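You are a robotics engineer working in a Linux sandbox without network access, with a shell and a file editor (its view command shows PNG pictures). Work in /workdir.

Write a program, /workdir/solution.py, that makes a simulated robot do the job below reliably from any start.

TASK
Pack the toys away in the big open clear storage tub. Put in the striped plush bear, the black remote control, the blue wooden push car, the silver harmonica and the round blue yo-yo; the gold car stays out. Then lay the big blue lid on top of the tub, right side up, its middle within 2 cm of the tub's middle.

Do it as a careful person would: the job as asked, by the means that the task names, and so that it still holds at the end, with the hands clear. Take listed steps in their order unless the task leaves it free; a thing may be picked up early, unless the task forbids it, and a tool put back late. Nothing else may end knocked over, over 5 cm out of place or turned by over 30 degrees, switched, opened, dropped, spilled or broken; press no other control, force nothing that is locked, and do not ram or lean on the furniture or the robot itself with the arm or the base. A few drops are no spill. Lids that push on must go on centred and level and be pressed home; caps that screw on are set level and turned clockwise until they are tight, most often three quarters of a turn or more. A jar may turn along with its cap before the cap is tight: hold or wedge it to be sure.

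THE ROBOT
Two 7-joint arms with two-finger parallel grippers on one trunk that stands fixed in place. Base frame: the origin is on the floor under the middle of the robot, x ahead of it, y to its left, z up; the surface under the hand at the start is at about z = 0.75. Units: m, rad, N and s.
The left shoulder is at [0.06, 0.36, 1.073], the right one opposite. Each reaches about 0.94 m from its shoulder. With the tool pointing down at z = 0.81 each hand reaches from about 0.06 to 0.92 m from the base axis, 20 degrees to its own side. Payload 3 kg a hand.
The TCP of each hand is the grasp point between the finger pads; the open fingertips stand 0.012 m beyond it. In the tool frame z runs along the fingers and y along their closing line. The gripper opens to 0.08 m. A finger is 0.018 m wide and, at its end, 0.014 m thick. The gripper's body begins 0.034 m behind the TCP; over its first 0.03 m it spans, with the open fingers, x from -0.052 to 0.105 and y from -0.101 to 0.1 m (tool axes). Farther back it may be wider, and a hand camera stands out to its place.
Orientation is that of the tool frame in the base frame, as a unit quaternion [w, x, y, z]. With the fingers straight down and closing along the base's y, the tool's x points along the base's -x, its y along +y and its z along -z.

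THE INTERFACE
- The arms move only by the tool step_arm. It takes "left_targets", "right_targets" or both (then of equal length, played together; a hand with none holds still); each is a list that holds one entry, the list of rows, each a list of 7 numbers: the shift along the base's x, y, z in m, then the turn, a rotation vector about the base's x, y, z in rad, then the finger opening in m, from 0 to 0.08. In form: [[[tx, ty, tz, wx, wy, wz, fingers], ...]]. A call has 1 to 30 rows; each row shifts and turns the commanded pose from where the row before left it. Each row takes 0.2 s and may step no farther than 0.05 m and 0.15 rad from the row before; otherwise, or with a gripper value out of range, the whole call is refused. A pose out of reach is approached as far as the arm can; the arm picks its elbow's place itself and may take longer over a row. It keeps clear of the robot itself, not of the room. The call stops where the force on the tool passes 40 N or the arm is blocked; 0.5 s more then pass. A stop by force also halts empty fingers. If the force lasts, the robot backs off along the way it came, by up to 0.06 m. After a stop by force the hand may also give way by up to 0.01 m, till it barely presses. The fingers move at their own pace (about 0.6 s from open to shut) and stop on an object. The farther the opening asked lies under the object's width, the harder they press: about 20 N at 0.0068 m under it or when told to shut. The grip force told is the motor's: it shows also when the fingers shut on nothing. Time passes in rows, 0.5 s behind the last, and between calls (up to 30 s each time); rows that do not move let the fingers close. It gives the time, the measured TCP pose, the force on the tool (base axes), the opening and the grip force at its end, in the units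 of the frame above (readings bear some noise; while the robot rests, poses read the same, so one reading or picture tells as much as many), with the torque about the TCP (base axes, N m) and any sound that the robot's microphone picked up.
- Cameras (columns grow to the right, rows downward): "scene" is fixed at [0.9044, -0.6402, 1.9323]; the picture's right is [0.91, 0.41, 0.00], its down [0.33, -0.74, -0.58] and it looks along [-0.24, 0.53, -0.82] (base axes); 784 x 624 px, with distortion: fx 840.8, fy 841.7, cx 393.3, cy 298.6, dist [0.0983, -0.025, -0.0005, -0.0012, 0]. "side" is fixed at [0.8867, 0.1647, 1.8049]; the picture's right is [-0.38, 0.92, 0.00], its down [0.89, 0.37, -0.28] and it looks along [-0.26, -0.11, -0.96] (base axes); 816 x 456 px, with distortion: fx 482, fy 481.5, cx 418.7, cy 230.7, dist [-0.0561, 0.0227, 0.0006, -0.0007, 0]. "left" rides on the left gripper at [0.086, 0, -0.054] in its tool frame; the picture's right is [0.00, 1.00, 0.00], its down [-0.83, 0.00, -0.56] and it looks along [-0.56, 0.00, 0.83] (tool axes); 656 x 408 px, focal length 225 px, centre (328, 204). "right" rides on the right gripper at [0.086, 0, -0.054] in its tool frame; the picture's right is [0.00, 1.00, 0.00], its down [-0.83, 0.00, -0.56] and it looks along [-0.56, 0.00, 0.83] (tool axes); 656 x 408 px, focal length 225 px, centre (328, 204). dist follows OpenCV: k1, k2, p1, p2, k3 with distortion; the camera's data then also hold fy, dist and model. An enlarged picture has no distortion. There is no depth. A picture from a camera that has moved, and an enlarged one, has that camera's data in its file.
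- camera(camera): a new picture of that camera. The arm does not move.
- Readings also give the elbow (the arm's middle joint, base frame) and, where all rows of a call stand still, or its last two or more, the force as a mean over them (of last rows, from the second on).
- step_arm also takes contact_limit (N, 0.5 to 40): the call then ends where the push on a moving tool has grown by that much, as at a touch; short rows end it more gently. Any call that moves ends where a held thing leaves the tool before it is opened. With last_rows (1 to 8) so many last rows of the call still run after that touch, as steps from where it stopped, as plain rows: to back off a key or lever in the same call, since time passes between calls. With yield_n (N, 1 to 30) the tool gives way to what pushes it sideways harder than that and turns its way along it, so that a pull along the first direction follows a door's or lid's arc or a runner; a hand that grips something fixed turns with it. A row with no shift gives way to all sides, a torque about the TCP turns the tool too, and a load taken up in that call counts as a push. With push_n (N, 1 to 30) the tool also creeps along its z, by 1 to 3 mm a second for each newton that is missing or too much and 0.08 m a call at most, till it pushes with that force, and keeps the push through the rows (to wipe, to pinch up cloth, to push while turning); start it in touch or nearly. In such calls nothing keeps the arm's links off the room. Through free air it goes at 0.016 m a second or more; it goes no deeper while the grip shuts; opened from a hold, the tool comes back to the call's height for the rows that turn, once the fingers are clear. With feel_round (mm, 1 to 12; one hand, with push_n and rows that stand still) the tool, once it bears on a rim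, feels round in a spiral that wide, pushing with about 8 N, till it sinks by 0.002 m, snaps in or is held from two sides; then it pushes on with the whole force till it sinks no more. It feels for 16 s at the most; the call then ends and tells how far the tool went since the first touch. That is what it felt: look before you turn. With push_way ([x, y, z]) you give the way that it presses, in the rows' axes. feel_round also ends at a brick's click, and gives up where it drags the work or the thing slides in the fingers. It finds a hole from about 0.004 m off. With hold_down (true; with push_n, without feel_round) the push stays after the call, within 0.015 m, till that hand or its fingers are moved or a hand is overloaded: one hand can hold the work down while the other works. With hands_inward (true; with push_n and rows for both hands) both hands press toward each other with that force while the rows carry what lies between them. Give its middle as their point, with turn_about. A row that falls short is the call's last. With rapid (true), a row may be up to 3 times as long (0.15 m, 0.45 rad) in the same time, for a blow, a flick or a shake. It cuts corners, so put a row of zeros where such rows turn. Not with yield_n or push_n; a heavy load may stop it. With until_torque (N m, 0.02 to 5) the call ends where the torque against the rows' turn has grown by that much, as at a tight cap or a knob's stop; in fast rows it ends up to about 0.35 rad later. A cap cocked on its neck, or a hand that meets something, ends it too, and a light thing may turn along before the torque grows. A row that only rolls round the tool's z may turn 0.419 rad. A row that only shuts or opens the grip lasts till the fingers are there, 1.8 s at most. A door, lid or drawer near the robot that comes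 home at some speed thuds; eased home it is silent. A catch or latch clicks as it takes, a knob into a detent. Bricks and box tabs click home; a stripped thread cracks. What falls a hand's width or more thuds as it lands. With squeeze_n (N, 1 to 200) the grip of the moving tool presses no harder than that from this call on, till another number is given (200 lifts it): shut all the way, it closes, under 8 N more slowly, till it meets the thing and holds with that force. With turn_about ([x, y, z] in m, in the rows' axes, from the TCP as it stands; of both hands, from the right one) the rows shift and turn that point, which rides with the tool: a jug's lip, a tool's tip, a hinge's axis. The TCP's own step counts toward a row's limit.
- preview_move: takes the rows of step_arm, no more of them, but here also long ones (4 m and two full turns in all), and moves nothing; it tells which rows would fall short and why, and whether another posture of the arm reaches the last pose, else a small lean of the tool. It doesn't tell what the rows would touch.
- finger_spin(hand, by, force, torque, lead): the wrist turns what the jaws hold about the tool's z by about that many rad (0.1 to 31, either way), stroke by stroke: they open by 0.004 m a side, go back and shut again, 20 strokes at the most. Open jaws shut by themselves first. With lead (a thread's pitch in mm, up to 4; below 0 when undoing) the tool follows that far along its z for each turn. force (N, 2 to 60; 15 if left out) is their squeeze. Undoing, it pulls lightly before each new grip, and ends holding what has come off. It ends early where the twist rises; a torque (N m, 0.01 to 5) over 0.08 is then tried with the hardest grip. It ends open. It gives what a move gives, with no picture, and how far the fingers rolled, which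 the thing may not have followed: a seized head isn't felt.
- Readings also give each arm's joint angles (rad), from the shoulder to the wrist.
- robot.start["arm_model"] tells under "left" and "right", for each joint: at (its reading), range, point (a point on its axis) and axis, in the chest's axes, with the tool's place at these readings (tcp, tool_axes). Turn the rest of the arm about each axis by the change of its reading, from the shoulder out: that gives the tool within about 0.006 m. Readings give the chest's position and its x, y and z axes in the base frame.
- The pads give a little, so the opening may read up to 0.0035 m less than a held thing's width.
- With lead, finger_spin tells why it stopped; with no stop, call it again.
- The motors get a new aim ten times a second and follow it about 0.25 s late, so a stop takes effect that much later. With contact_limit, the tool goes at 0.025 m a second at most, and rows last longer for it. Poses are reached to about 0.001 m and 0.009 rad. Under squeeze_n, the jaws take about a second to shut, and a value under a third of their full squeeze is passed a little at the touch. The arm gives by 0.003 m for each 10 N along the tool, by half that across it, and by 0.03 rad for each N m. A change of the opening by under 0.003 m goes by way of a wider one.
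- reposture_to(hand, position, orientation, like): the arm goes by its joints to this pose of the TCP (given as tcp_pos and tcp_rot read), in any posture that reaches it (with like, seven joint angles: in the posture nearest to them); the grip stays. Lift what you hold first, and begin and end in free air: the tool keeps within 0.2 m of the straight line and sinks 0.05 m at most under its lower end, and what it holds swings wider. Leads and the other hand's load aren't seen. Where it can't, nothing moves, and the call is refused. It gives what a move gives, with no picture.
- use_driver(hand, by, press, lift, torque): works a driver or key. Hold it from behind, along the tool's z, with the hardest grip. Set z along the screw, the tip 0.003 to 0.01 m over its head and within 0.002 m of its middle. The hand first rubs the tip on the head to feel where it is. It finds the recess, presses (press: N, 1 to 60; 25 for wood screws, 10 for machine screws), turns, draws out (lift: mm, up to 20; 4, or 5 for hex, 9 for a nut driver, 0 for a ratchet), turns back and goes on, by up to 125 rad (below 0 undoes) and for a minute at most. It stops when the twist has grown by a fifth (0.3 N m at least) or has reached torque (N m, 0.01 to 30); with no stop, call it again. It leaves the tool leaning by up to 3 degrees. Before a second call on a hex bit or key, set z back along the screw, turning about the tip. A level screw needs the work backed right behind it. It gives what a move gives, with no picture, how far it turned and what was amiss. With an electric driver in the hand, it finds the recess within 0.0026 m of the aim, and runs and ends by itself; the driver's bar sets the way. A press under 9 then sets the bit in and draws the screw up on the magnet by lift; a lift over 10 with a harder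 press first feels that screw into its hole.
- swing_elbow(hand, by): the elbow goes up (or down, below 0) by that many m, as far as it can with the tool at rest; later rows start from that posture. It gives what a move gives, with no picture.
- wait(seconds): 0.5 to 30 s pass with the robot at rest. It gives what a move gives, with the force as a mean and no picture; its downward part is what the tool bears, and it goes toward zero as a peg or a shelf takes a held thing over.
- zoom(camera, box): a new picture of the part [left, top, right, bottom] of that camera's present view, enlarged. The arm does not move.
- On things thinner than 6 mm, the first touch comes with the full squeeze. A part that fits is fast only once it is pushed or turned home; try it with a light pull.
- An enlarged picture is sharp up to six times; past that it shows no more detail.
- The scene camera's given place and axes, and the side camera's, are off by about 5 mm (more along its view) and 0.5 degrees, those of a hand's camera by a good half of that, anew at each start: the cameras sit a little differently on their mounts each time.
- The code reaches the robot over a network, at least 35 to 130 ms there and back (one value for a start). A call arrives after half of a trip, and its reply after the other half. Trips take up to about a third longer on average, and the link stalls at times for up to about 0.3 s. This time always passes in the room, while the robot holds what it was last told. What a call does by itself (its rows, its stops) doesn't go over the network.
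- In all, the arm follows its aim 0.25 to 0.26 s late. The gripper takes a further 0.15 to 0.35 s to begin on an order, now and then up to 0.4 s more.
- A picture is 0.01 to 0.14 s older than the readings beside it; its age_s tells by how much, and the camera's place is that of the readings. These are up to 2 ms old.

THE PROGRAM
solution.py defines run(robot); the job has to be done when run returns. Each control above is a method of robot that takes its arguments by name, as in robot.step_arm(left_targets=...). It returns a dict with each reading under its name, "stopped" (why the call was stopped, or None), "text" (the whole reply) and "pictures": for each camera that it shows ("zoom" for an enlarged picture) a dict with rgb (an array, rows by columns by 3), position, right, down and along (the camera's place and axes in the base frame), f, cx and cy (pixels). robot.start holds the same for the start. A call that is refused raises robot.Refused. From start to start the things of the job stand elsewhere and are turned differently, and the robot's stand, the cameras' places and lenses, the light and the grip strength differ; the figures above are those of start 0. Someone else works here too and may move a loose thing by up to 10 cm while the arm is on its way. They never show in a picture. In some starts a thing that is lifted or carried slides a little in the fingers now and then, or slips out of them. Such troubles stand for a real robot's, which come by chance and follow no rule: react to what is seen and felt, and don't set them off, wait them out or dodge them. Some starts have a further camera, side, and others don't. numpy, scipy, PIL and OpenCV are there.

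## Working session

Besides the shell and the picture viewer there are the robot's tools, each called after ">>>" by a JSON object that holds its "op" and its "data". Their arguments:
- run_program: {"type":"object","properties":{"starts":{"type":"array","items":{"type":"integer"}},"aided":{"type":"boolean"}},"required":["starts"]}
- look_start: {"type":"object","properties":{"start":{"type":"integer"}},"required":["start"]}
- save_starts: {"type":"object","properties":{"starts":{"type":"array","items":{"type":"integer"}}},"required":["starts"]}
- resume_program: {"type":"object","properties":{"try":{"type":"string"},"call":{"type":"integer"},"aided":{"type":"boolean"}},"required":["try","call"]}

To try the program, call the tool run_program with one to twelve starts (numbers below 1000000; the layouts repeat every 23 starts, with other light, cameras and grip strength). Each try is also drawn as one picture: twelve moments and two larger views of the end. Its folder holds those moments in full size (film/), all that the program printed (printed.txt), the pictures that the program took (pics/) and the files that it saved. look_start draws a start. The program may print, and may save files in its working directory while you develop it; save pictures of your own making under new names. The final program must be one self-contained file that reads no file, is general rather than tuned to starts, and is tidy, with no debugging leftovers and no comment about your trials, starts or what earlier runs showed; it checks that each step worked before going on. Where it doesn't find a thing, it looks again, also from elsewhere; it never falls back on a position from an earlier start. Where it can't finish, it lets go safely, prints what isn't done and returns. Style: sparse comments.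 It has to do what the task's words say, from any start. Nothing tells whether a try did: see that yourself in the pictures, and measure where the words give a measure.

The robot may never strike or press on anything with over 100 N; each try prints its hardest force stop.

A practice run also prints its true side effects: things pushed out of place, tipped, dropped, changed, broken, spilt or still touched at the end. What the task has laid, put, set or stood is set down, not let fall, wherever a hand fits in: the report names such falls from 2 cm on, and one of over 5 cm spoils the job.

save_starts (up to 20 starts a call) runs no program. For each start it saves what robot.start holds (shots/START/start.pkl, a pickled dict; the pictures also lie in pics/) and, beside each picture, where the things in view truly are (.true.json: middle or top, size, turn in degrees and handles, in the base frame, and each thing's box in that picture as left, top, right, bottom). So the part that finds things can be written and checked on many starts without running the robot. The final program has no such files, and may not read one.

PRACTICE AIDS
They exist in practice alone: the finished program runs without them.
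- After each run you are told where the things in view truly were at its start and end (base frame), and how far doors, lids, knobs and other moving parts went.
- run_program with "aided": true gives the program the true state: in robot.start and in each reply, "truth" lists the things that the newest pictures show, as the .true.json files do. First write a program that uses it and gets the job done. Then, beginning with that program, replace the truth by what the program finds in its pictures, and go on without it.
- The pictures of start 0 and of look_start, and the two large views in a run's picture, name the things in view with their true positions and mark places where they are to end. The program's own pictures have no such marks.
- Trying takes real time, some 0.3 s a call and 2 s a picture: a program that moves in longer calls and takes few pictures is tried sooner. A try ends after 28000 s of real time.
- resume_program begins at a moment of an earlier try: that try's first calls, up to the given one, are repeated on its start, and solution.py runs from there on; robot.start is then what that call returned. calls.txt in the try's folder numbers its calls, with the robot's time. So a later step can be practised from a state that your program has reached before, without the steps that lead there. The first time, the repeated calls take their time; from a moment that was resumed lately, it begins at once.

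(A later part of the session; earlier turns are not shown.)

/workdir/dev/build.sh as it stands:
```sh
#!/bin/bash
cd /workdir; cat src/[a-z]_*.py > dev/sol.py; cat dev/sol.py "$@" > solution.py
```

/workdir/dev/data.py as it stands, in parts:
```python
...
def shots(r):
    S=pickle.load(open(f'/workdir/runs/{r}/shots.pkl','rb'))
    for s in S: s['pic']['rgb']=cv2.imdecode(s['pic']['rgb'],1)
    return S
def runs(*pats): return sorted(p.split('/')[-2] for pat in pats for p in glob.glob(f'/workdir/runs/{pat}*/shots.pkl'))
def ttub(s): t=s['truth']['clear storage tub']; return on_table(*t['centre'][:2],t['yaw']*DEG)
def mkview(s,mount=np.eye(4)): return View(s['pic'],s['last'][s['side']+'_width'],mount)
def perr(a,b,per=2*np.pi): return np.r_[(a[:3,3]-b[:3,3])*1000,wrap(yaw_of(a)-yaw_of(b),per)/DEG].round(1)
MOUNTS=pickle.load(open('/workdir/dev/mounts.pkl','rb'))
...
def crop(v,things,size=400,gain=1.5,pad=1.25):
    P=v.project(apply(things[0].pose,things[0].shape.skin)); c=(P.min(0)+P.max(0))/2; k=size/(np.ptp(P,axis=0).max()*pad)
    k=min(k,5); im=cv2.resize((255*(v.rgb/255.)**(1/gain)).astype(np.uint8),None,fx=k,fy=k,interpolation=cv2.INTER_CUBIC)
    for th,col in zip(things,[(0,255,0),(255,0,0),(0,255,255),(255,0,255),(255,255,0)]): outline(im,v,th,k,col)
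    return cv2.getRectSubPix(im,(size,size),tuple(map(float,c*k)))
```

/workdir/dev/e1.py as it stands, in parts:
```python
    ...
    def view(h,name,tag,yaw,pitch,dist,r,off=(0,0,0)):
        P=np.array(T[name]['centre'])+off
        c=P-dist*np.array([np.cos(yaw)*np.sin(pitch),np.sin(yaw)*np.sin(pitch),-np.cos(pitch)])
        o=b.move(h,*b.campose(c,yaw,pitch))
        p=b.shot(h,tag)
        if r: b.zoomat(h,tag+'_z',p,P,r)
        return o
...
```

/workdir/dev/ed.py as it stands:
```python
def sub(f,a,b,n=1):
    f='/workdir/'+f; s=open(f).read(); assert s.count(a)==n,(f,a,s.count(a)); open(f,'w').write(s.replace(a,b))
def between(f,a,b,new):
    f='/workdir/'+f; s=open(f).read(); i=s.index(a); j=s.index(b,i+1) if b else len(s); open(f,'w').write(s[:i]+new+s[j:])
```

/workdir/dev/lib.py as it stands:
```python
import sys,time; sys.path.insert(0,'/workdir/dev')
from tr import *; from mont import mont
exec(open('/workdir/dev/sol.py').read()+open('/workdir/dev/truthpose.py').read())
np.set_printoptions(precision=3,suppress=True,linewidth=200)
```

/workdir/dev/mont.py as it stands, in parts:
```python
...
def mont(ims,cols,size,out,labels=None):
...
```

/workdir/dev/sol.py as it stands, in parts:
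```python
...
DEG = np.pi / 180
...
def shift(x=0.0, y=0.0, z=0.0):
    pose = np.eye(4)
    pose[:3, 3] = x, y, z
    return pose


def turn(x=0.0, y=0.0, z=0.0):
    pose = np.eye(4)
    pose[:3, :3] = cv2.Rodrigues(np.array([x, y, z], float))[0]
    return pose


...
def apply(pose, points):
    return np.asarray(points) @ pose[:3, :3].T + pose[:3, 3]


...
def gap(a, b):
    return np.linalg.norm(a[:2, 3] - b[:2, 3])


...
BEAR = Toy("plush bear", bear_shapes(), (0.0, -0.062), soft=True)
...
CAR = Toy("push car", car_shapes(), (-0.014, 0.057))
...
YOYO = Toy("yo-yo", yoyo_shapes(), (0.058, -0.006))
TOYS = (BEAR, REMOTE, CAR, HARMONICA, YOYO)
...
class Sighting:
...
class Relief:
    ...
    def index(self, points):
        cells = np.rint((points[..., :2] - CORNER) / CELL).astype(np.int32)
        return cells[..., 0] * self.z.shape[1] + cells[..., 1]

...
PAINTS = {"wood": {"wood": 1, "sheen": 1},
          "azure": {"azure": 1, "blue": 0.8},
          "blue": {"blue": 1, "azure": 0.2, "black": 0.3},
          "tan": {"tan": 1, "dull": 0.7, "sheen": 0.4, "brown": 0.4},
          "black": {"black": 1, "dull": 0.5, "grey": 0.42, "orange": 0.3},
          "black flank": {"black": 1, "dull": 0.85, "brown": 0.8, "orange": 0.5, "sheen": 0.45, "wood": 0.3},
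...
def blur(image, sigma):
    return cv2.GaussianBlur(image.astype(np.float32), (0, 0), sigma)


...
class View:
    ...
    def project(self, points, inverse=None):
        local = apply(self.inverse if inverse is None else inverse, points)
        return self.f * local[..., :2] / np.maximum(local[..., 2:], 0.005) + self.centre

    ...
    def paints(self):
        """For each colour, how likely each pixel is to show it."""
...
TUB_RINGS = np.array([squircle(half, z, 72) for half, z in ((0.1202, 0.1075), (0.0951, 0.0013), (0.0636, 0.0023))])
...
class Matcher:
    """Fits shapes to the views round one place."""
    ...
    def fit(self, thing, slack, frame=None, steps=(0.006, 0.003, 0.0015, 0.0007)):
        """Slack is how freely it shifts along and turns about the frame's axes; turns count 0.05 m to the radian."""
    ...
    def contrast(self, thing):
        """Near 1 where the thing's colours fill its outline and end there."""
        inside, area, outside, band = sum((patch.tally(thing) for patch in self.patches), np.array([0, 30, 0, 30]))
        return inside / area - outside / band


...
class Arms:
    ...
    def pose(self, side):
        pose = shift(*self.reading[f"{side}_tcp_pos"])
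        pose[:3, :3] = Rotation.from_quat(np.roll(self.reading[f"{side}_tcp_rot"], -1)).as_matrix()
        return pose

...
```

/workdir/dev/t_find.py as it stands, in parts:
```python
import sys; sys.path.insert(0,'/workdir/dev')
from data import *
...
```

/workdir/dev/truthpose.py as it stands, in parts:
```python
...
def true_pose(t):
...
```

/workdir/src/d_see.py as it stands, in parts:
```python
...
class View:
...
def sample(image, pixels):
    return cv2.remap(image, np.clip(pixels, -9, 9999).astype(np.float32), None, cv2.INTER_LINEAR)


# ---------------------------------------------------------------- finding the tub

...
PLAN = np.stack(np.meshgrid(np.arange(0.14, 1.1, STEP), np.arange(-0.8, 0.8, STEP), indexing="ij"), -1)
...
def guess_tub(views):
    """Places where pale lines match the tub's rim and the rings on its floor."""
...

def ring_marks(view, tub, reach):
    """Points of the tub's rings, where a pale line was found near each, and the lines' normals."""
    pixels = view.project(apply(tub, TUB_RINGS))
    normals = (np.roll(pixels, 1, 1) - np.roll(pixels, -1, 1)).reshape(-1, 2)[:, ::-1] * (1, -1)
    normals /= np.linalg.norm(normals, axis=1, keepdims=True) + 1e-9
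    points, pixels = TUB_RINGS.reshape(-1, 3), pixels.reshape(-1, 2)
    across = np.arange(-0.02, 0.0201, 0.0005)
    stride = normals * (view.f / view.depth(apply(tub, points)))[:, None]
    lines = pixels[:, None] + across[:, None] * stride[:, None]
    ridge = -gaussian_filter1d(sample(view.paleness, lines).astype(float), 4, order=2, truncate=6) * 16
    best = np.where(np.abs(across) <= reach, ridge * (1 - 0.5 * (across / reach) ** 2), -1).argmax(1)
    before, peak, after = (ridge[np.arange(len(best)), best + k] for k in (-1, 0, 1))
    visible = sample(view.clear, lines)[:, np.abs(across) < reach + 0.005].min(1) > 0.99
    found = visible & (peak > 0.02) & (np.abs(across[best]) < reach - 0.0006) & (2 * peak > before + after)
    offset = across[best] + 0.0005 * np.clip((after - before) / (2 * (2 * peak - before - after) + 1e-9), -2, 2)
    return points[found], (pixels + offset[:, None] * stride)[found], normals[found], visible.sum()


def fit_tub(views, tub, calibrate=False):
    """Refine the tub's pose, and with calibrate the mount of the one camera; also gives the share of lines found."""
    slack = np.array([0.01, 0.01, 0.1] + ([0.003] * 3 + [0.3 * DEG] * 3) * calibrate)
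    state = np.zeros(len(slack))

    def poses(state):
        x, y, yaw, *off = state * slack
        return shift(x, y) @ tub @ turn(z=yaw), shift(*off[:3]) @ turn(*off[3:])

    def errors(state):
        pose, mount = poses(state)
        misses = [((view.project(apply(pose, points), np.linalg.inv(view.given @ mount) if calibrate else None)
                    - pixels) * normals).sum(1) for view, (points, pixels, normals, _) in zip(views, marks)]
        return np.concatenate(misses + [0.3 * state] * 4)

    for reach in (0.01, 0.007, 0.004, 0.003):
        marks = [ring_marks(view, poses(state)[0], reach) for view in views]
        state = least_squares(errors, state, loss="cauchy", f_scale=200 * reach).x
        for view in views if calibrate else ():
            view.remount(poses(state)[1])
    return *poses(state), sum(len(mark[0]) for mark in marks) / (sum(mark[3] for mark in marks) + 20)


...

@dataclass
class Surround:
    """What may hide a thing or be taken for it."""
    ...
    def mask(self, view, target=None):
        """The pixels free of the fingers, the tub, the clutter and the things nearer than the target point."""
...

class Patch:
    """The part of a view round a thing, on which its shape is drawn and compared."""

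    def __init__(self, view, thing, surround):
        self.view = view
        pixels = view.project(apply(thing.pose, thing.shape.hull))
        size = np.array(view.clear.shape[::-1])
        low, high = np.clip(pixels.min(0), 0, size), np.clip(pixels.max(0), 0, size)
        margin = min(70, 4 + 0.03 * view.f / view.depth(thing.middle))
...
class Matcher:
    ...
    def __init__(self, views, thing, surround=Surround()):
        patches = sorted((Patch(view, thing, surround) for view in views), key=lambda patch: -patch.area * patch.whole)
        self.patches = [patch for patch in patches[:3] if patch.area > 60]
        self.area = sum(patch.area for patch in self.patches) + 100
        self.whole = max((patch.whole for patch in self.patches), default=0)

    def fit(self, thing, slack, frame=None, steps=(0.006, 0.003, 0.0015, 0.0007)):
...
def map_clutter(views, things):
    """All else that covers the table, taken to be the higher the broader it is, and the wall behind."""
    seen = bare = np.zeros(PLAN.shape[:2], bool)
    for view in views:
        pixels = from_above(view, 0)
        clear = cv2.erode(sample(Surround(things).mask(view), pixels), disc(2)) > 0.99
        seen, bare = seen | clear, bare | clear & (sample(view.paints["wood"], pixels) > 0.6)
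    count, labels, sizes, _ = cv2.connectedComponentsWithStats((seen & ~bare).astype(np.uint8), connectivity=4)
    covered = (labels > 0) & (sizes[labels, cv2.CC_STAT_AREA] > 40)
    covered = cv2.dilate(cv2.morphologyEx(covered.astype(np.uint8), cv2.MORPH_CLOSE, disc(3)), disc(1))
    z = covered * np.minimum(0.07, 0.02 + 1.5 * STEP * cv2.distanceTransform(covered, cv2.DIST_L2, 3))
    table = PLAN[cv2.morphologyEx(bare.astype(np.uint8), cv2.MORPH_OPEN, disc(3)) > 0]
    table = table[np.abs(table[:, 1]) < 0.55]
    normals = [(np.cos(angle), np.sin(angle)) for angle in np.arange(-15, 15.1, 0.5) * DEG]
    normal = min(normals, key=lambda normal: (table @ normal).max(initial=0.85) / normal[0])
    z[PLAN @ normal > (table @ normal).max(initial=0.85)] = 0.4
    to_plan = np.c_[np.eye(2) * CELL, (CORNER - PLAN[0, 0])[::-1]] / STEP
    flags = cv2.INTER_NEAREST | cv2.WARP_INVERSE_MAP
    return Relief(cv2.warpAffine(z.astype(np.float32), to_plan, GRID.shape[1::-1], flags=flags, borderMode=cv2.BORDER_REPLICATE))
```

View /workdir/v/a.png

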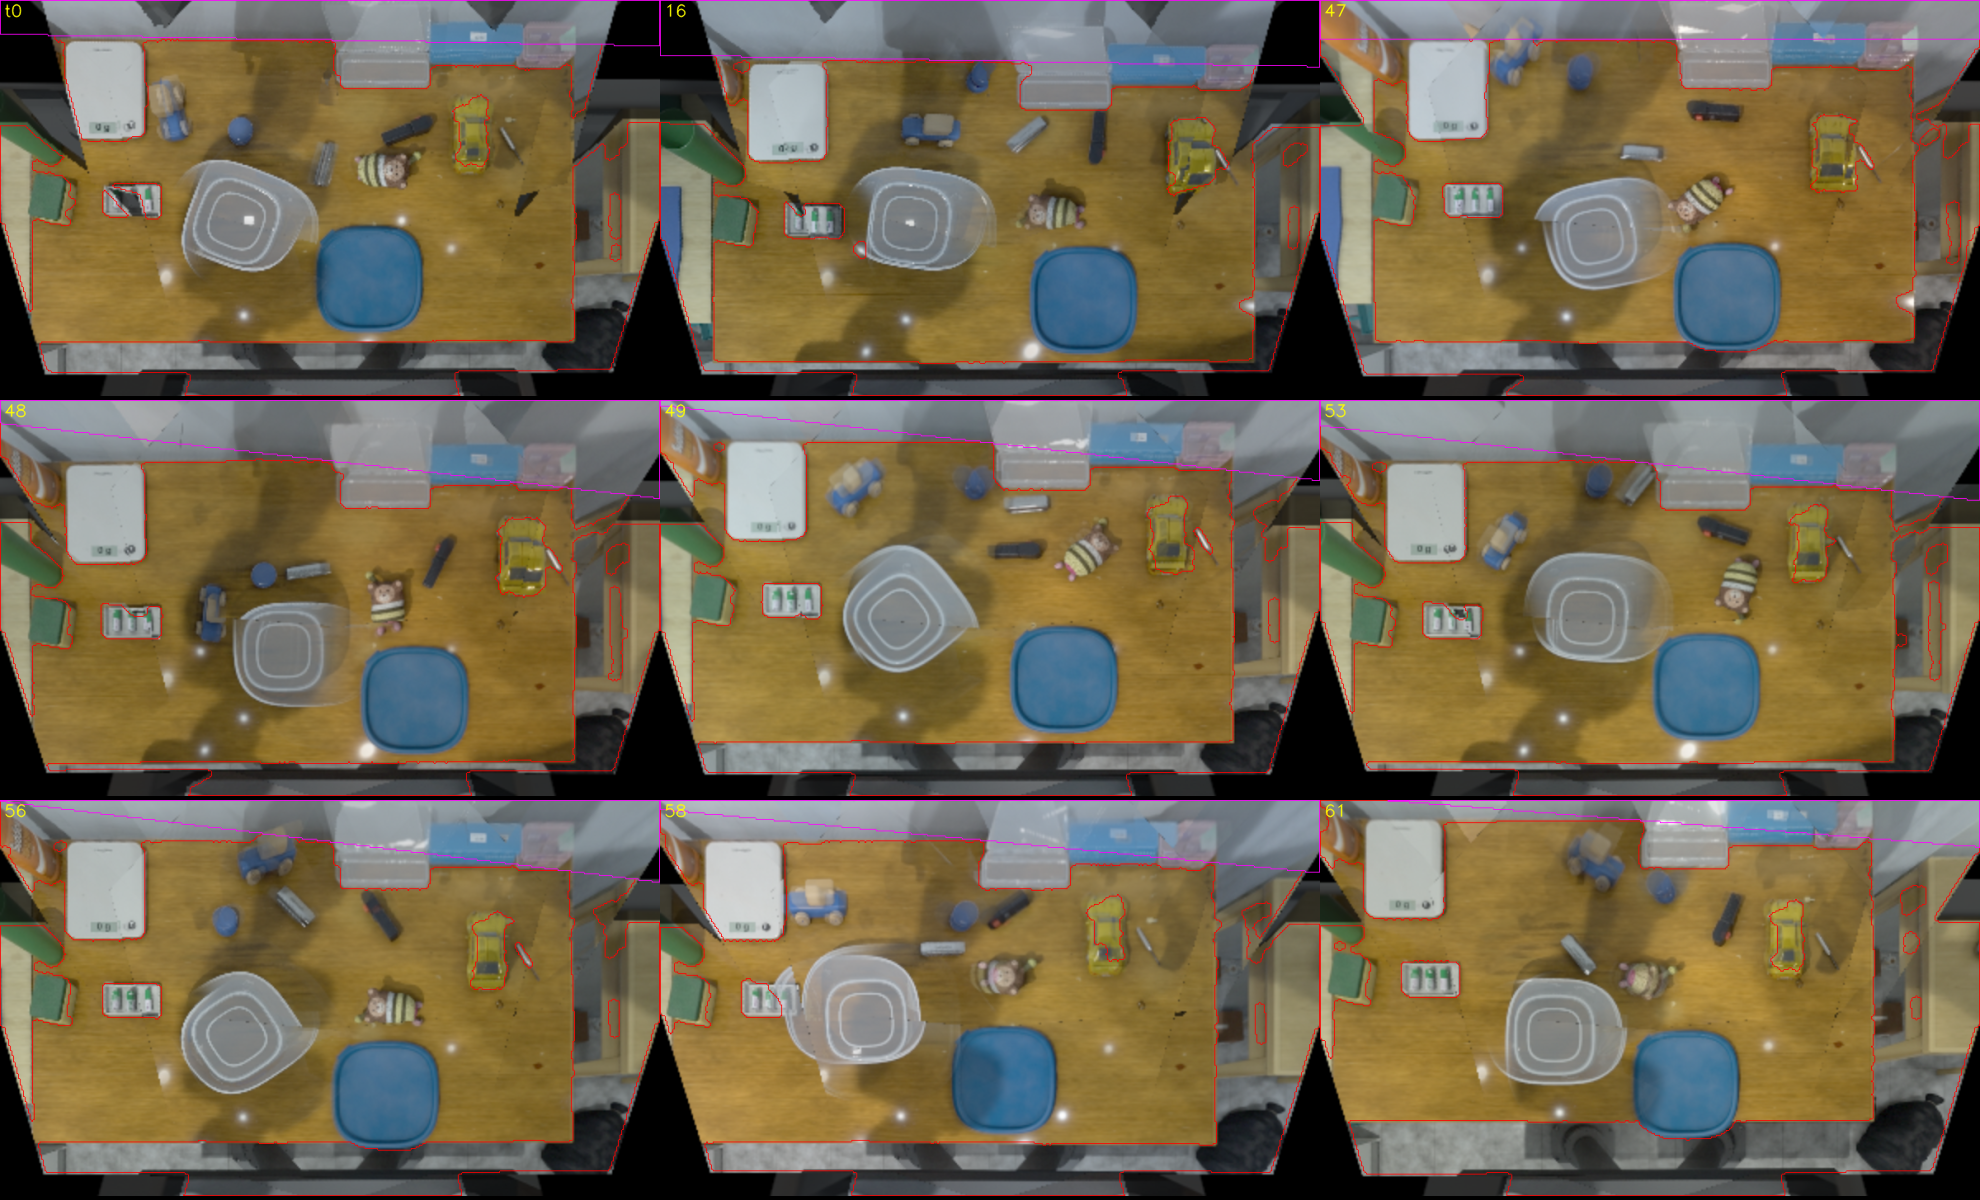

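```bash
cd /workdir && cat > /tmp/e.py <<'E'
import sys; sys.path.insert(0,'/workdir/dev')
from ed import *
between('src/d_see.py','    table = table[np.abs(table[:, 1]) < 0.55]','    to_plan =','''    z[PLAN[..., 0] > table[np.abs(table[:, 1]) < 0.5, 0].max(initial=0.9)] = 0.4
''')
sub('src/d_see.py','pixels) > 0.6)','pixels) > 0.88)')
sub('src/d_see.py','''        self.whole = max((patch.whole for patch in self.patches), default=0)
''','''        self.whole = max((patch.whole for patch in self.patches if patch.area > self.area / 6), default=0)
''')
sub('src/d_see.py','''def ring_marks(view, tub, reach):
    """Points of the tub's rings, where a pale line was found near each, and the lines' normals."""''','''def ring_marks(view, clear, tub, reach):
    """Points of the tub's rings, where a pale line was found near each, the lines' normals, and the finds on the rim."""''')
sub('src/d_see.py','sample(view.clear, lines)','sample(clear, lines)')
sub('src/d_see.py','normals[found], visible.sum()','normals[found], found[visible & (points[:, 2] > 0.1)]')
sub('src/d_see.py','''def fit_tub(views, tub, calibrate=False):
    """Refine the tub's pose, and with calibrate the mount of the one camera; also gives the share of lines found."""
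''','''def fit_tub(views, tub, hiders=(), calibrate=False):
    """Refine the tub's pose, and with calibrate the mount of the one camera; also gives the share of the rim found."""
    masks = [Surround(hiders).mask(view) for view in views]
''')
sub('src/d_see.py','''ring_marks(view, poses(state)[0], reach) for view in views]''','''ring_marks(view, mask, poses(state)[0], reach) for view, mask in zip(views, masks)]''')
sub('src/d_see.py','''    return *poses(state), sum(len(mark[0]) for mark in marks) / (sum(mark[3] for mark in marks) + 20)''','''    rim = np.concatenate([mark[3] for mark in marks])
    return *poses(state), rim.sum() / (len(rim) + 4)''')
# move Surround above the tub section
f='/workdir/src/d_see.py'; s=open(f).read(); i=s.index('@dataclass\nclass Surround'); j=s.index('class Patch'); blk=s[i:j]; s=s[:i]+s[j:]
k=s.index('# ---------------------------------------------------------------- finding the tub'); s=s[:k]+blk+s[k:]; open(f,'w').write(s)
E
python /tmp/e.py && dev/build.sh && cat > dev/t_tub.py <<'E'
import sys; sys.path.insert(0,'/workdir/dev')
from data import *
res={}; rng=np.random.default_rng(0)
for r in runs('011','008'):
    for s in shots(r):
        kind,_,name=s['tag'].partition(' ')
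        if kind not in('carry','inspect'): continue
        T=s['truth']
        if T['blue tub lid']['centre'][2]>.8: continue
        v=mkview(s,MOUNTS[r,s['side']]); tub=ttub(s); H=[Sighting(t.shapes[0],true_pose(T[n])) for t,n in NAMES.items()]
        t0=time.time(); p,_,sh=fit_tub([v],shift(.004,-.003)@tub@turn(z=.04),H); dt=time.time()-t0
        a=rng.uniform(0,7); d=rng.uniform(.015,.09)
        q,_,sf=fit_tub([v],shift(d*np.cos(a),d*np.sin(a))@tub@turn(z=rng.normal()*.2),H)
        if gap(q,tub)<.004: sf=0
        g=max([fit_tub([v],g,H) for g in guess_tub([v])],key=lambda t:t[2])
        res.setdefault(kind,[]).append([*abs(perr(p,tub,np.pi/2)[[0,1,3]]),sh,sf,gap(g[0],tub)*1000,dt])
for k,v in res.items(): print(k,len(v)); print(np.percentile(v,[0,10,50,90,97,100],axis=0))
E
python dev/t_tub.py; python dev/t_find.py | grep -o "har.*"
```

```text
carry 50
[[0.    0.    0.    0.429 0.    0.123 0.022]
 [0.1   0.1   0.    0.69  0.    0.32  0.024]
 [0.3   0.4   0.15  0.881 0.311 0.648 0.026]
 [1.01  0.9   0.5   0.907 0.455 1.744 0.03 ]
 [1.806 1.683 0.918 0.911 0.468 3.347 0.036]
 [2.1   4.    1.7   0.917 0.583 5.916 0.042]]
inspect 57
[[  0.      0.      0.      0.467   0.      0.024   0.022]
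 [  0.      0.      0.      0.941   0.15    0.203   0.023]
 [  0.3     0.3     0.2     0.947   0.246   0.453   0.025]
 [  0.84    0.84    0.3     0.947   0.378   1.211   0.026]
 [  1.892   1.388   0.432   0.947   0.479   2.133   0.027]
 [  2.9     8.     16.5     0.947   0.6   237.674   0.04 ]]Traceback (most recent call last):
  File "/workdir/dev/t_find.py", line 9, in <module>
    p,m,sh=fit_tub(V[k::2],tub,True); out.append('%s %s %.2f'%(side[0],((m-MOUNTS[r,side])[:3,3]*1000).round(1),sh))
           ~~~~~~~^^^^^^^^^^^^^^^^^^
  File "<string>", line 778, in fit_tub
  File "<string>", line 691, in mask
TypeError: 'bool' object is not iterable
```

```bash
cd /workdir && cat > dev/t_hand.py <<'E'
import sys; sys.path.insert(0,'/workdir/dev')
from data import *
res={}; ims=[]; lab=[]
def toolpose(s):
    side=s['side']; P=shift(*s['last'][side+'_tcp_pos']); P[:3,:3]=Rotation.from_quat(np.roll(s['last'][side+'_tcp_rot'],-1)).as_matrix(); return P
for r in runs('011','008'):
    for s in shots(r):
        kind,_,name=s['tag'].partition(' ')
        if kind not in('carry','down'): continue
        toy=[t for t in TOYS if t.name==name][0]; t=s['truth'][NAMES[toy]]; tool=toolpose(s)
        if kind=='down':
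            held=np.linalg.inv(tool)@true_pose(t); ok=t.get('tilt',0)<5
            if not toy.soft: held[1,3]-=apply(held,[toy.shapes[0].grips[0].x*0,0,0])[1] if abs(held[1,0])<.5 or toy is YOYO else 0
            continue
        if not ok: continue
        v=mkview(s,MOUNTS[r,s['side']]); g=Sighting(toy.shapes[0],tool@shift(.004)@held); m=Matcher([v],g); b=m.fit(g,(0.02,0,0.015,0,0.012,0),tool)
        h={BEAR:.03,CAR:.0353}.get(toy,g.shape.height/2); inv=np.linalg.inv(tool); c=apply(inv,t['centre'])
        e=(apply(inv@b.pose,[0,0,h])-c)*1000; e0=(apply(held,[0,0,h])-c)*1000; tl=np.arccos(b.pose[2,2])/DEG
        res.setdefault(name,[]).append([*e0,*e,tl-t.get('tilt',tl),m.contrast(b)])
        if len(res[name])<5: ims.append(crop(v,[b,g],280)); lab.append(r[-2:])
for k,v in res.items(): print(k); print(np.percentile(v,[0,50,100],axis=0).round(1))
mont(ims[:20],5,(280,280),'v/a.png',lab)
E
python dev/t_hand.py
```

```text
plush bear
[[ -0.7  -0.9  -1.5 -13.6  -0.9 -14.2   0.    0.3]
 [  0.2   0.1  -1.    5.5   0.1  -3.8   0.    0.4]
 [  1.3   2.   -0.2  12.4   2.    0.9   0.    0.6]]
remote control
[[-0.5 -0.7  0.1 -2.8 -0.7 -2.2  0.   0.6]
 [-0.   0.2  0.5  1.5  0.2 -0.9  0.8  0.7]
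 [ 0.4  0.9  1.3  3.7  0.9  1.6  4.1  0.7]]
push car
[[-0.5 -6.2 -0.5 -2.9 -6.2 -0.4  0.1  0.7]
 [ 0.2 -0.6  0.6 -0.1 -0.6  1.4  1.3  0.7]
 [ 1.1  2.1  1.8  1.   2.1  3.3  3.6  0.8]]
harmonica
[[ -0.6  -0.5  -2.5  15.1  -0.5 -34.9   0.2   0.3]
 [  0.1  -0.1   0.4  30.8  -0.1 -23.7  13.4   0.5]
 [  3.9   0.4   1.   40.6   0.4  -9.   22.3   0.8]]
yo-yo
[[-0.4 -0.6 -1.2 -4.2 -0.6 -0.1 -2.4  0.7]
 [-0.2 -0.1 -0.5 -2.4 -0.1  2.2  0.8  0.8]
 [ 0.3  0.8 -0.  -1.   0.8  6.1  5.5  0.8]]
```

View /workdir/v/a.png

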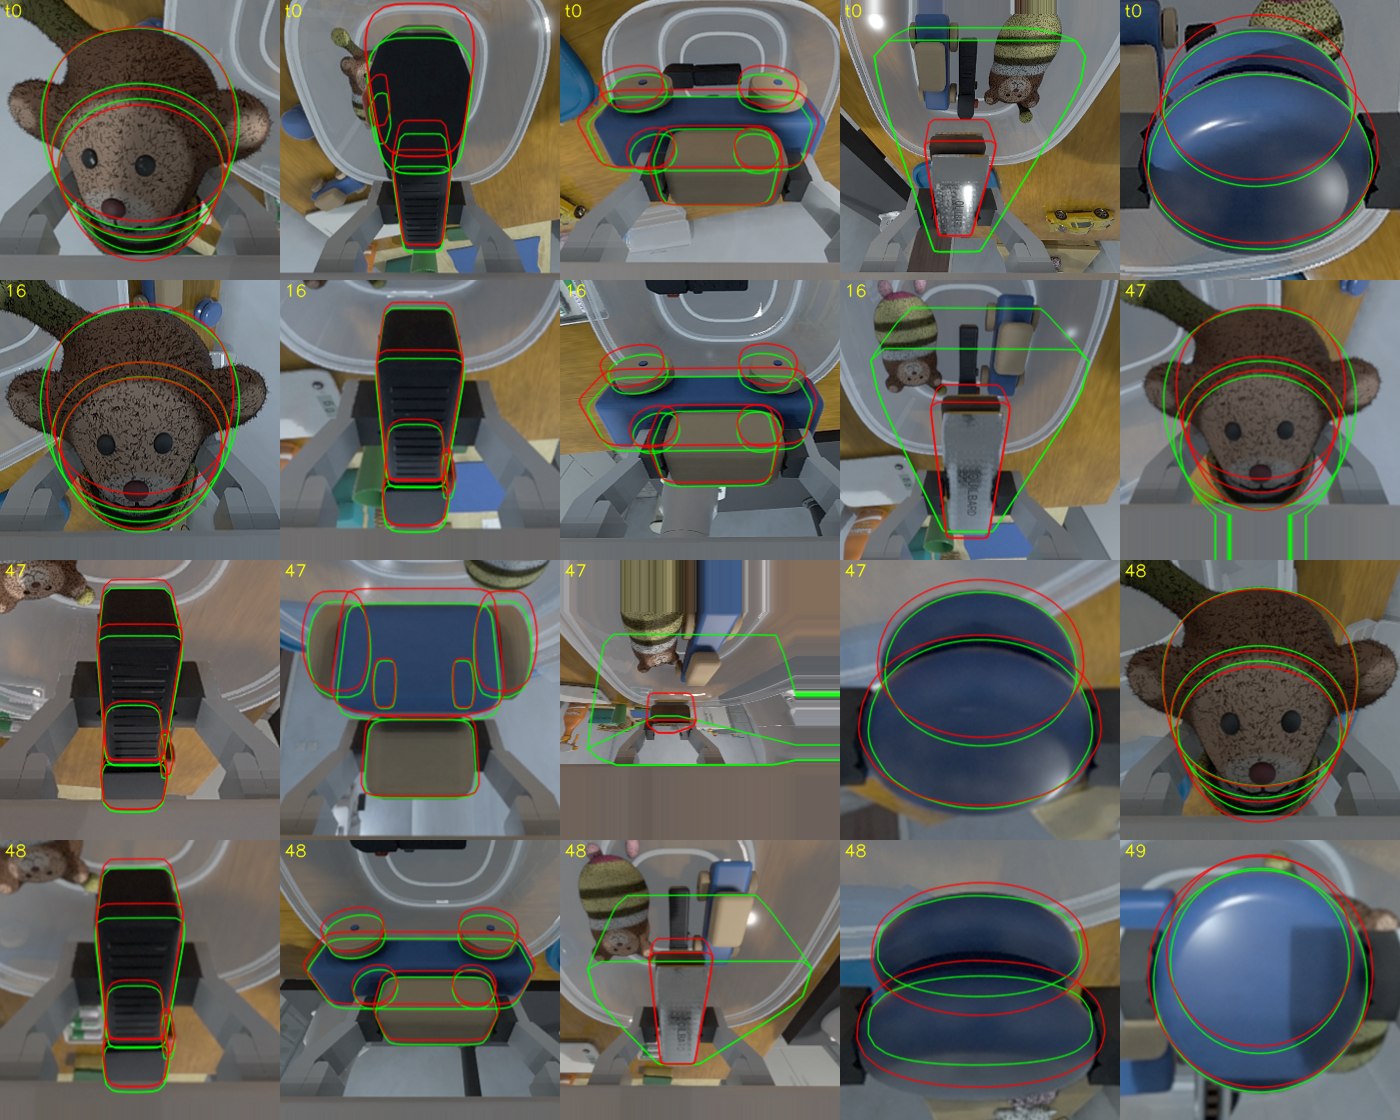

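```bash
cd /workdir && sed -i 's/fit_tub(V\[k::2\],tub,True)/fit_tub(V[k::2],tub,(),True)/' dev/t_find.py && python dev/t_find.py | grep -o "har.*"; cp v/a.png v/clutter.png; cat > /tmp/r.py <<'E'
import sys; sys.path.insert(0,'/workdir/dev')
from data import *
PAINTS['g']={'grey':1}; PAINTS['d']={'dull':1}; PAINTS['t']={'tan':1}
ims=[];lab=[];ims2=[]
for r in runs('011','008'):
    S=[s for s in shots(r) if s['tag']=='inspect' and s['truth']['blue tub lid']['centre'][2]<.8]; s=S[-1]
    v=mkview(s,MOUNTS[r,s['side']]); c=tuple(map(float,v.project(apply(ttub(s),[0,0,.04]))))
    ims.append(cv2.getRectSubPix((255*(v.rgb/255.)**(1/1.5)).astype(np.uint8),(170,170),c)); lab.append(r[-2:])
    ims2.append(cv2.getRectSubPix((255*np.dstack([v.paints['t'],v.paints['g'],v.paints['d']])).astype(np.uint8),(170,170),c))
mont(ims[:5]+ims2[:5]+ims[5:]+ims2[5:],5,(360,360),'v/a.png',lab[:5]*2+lab[5:]*2)
E
python /tmp/r.py
```

```text
har [ 1  1 -2] 0.77/0.68 3.5s
har [ 0 -1  1] 0.80/0.27 3.5s
har [ 0  0 -1] 0.85/0.24 3.6s
har [2 0 0] 0.85/0.33 3.4s
har [0 0 0] 0.76/0.17 3.3s
har [ 0 -1  0] 0.71/0.34 3.2s
har [-1  1  0] 0.78/0.28 3.4s
har [1 1 0] 0.81/0.31 3.3s
har [1 0 0] 0.82/0.42 3.5s
har [ 3 -1  0] 0.70/0.26 3.4s
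```

View /workdir/v/a.png

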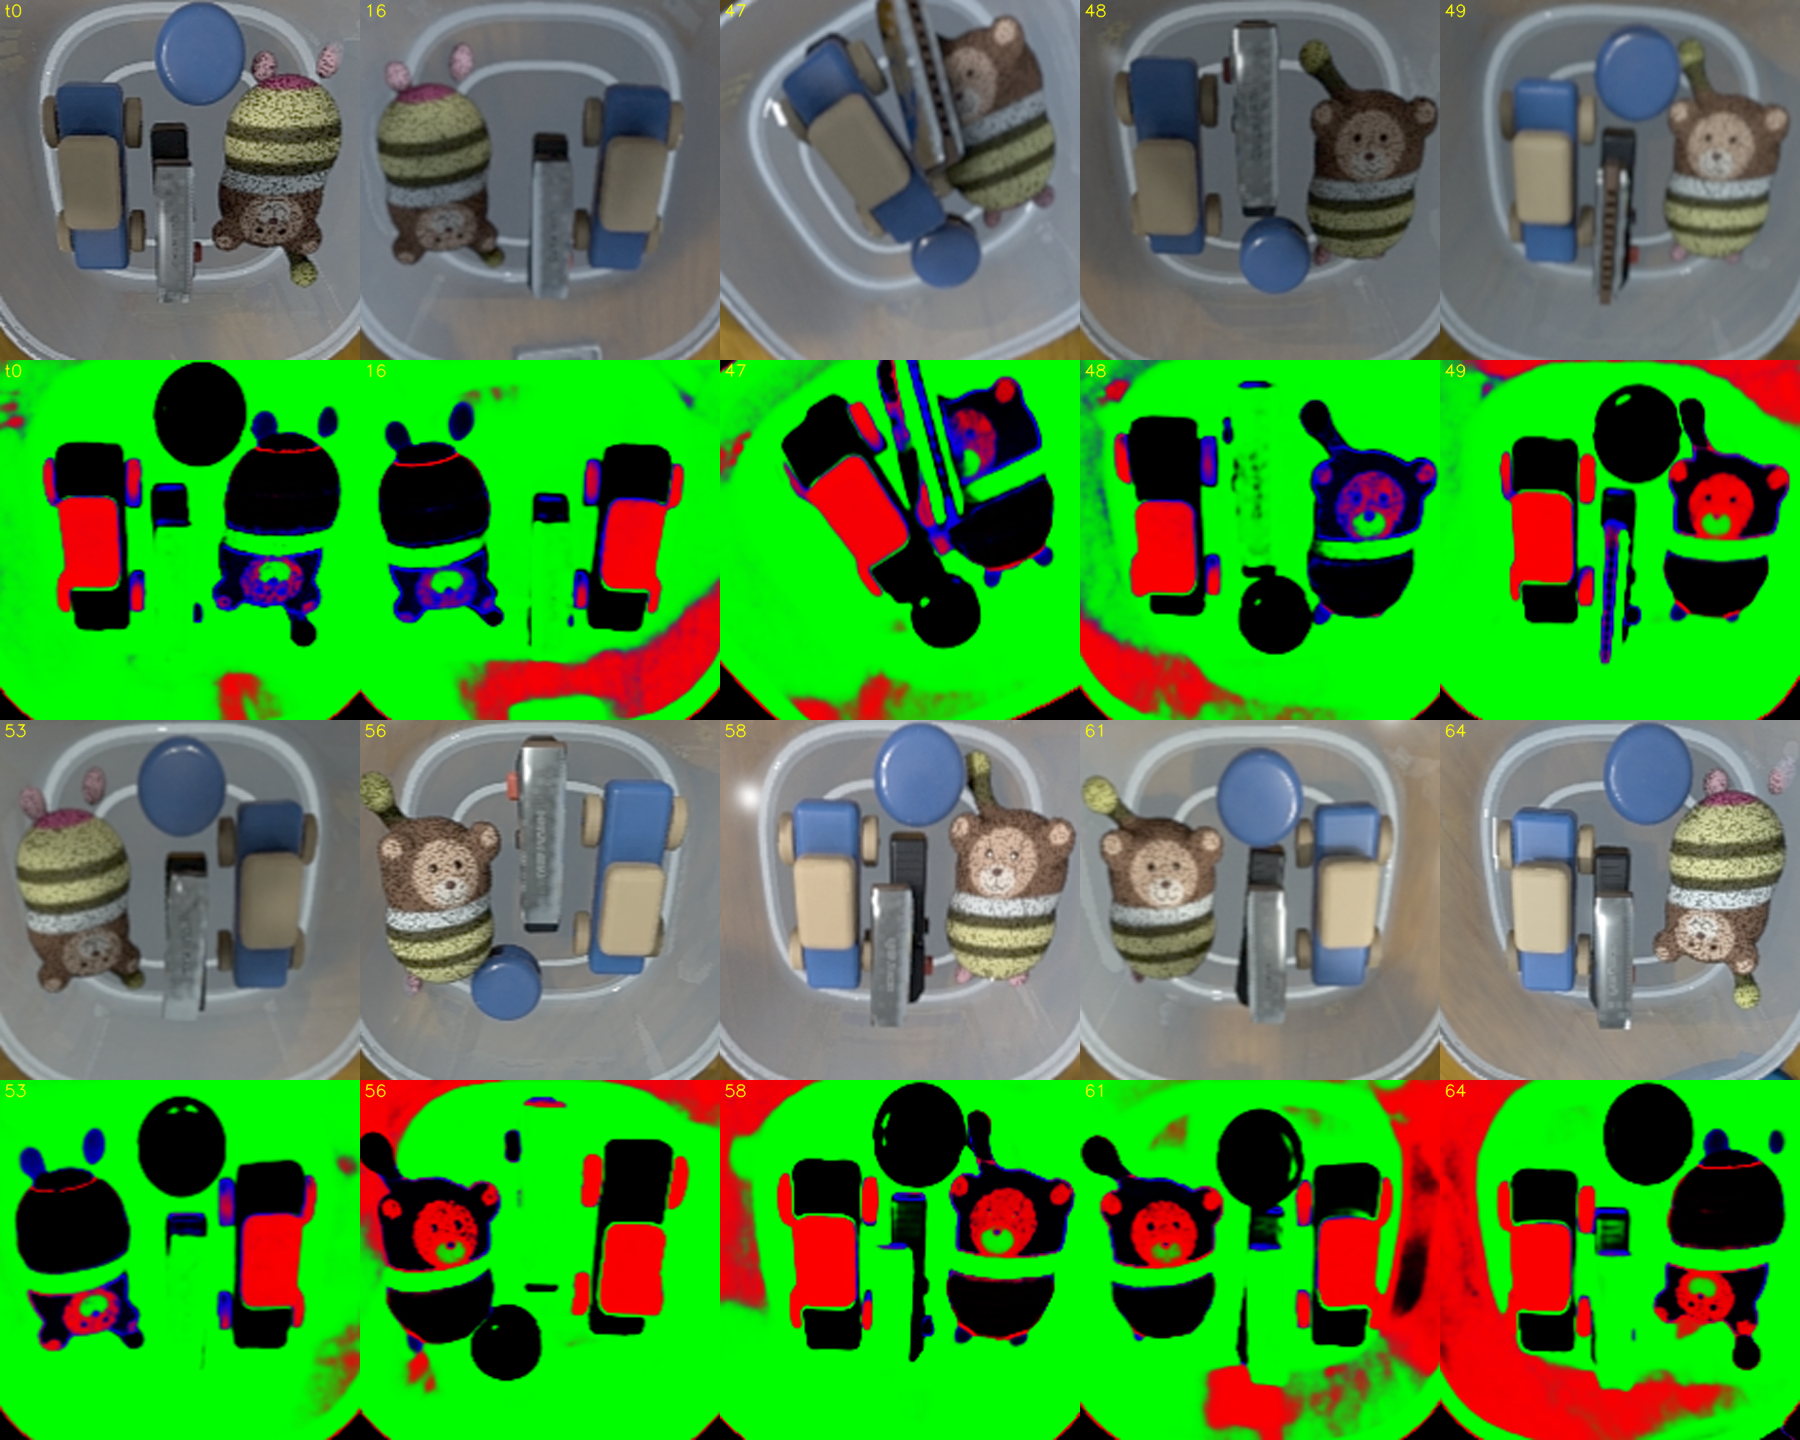

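```bash
cd /workdir && cat > /tmp/r.py <<'E'
import sys; sys.path.insert(0,'/workdir/dev')
from data import *
ims=[];lab=[];ims2=[]
for r in runs('011','008'):
    S=[s for s in shots(r) if s['tag']=='inspect' and s['truth']['blue tub lid']['centre'][2]<.8]
    for s,L in((S[-1],ims),(S[2],ims2)):
        v=mkview(s,MOUNTS[r,s['side']]); c=tuple(map(float,v.project(apply(ttub(s),[0,0,.04]))))
        g=np.log(blur(v.rgb.mean(2),.8)+15)
        rough=blur(np.minimum(np.hypot(*np.gradient(g))/.025,1)**2,2.0)
        p=v.paints['steel']*np.clip(rough*2.2-.1,0,1)
        im=(255*np.dstack([p,p,p])).astype(np.uint8)
        cv2.polylines(im,np.rint(v.project(apply(ttub(s),TUB_RINGS))).astype(np.int32),True,(0,0,128),9)
        L.append(cv2.getRectSubPix(im,(170,170),c))
    lab.append(r[-2:])
mont(ims[:5]+ims2[:5]+ims[5:]+ims2[5:],5,(280,280),'v/a.png',lab[:5]*2+lab[5:]*2)
E
python /tmp/r.py
```

```text
(no output)
```

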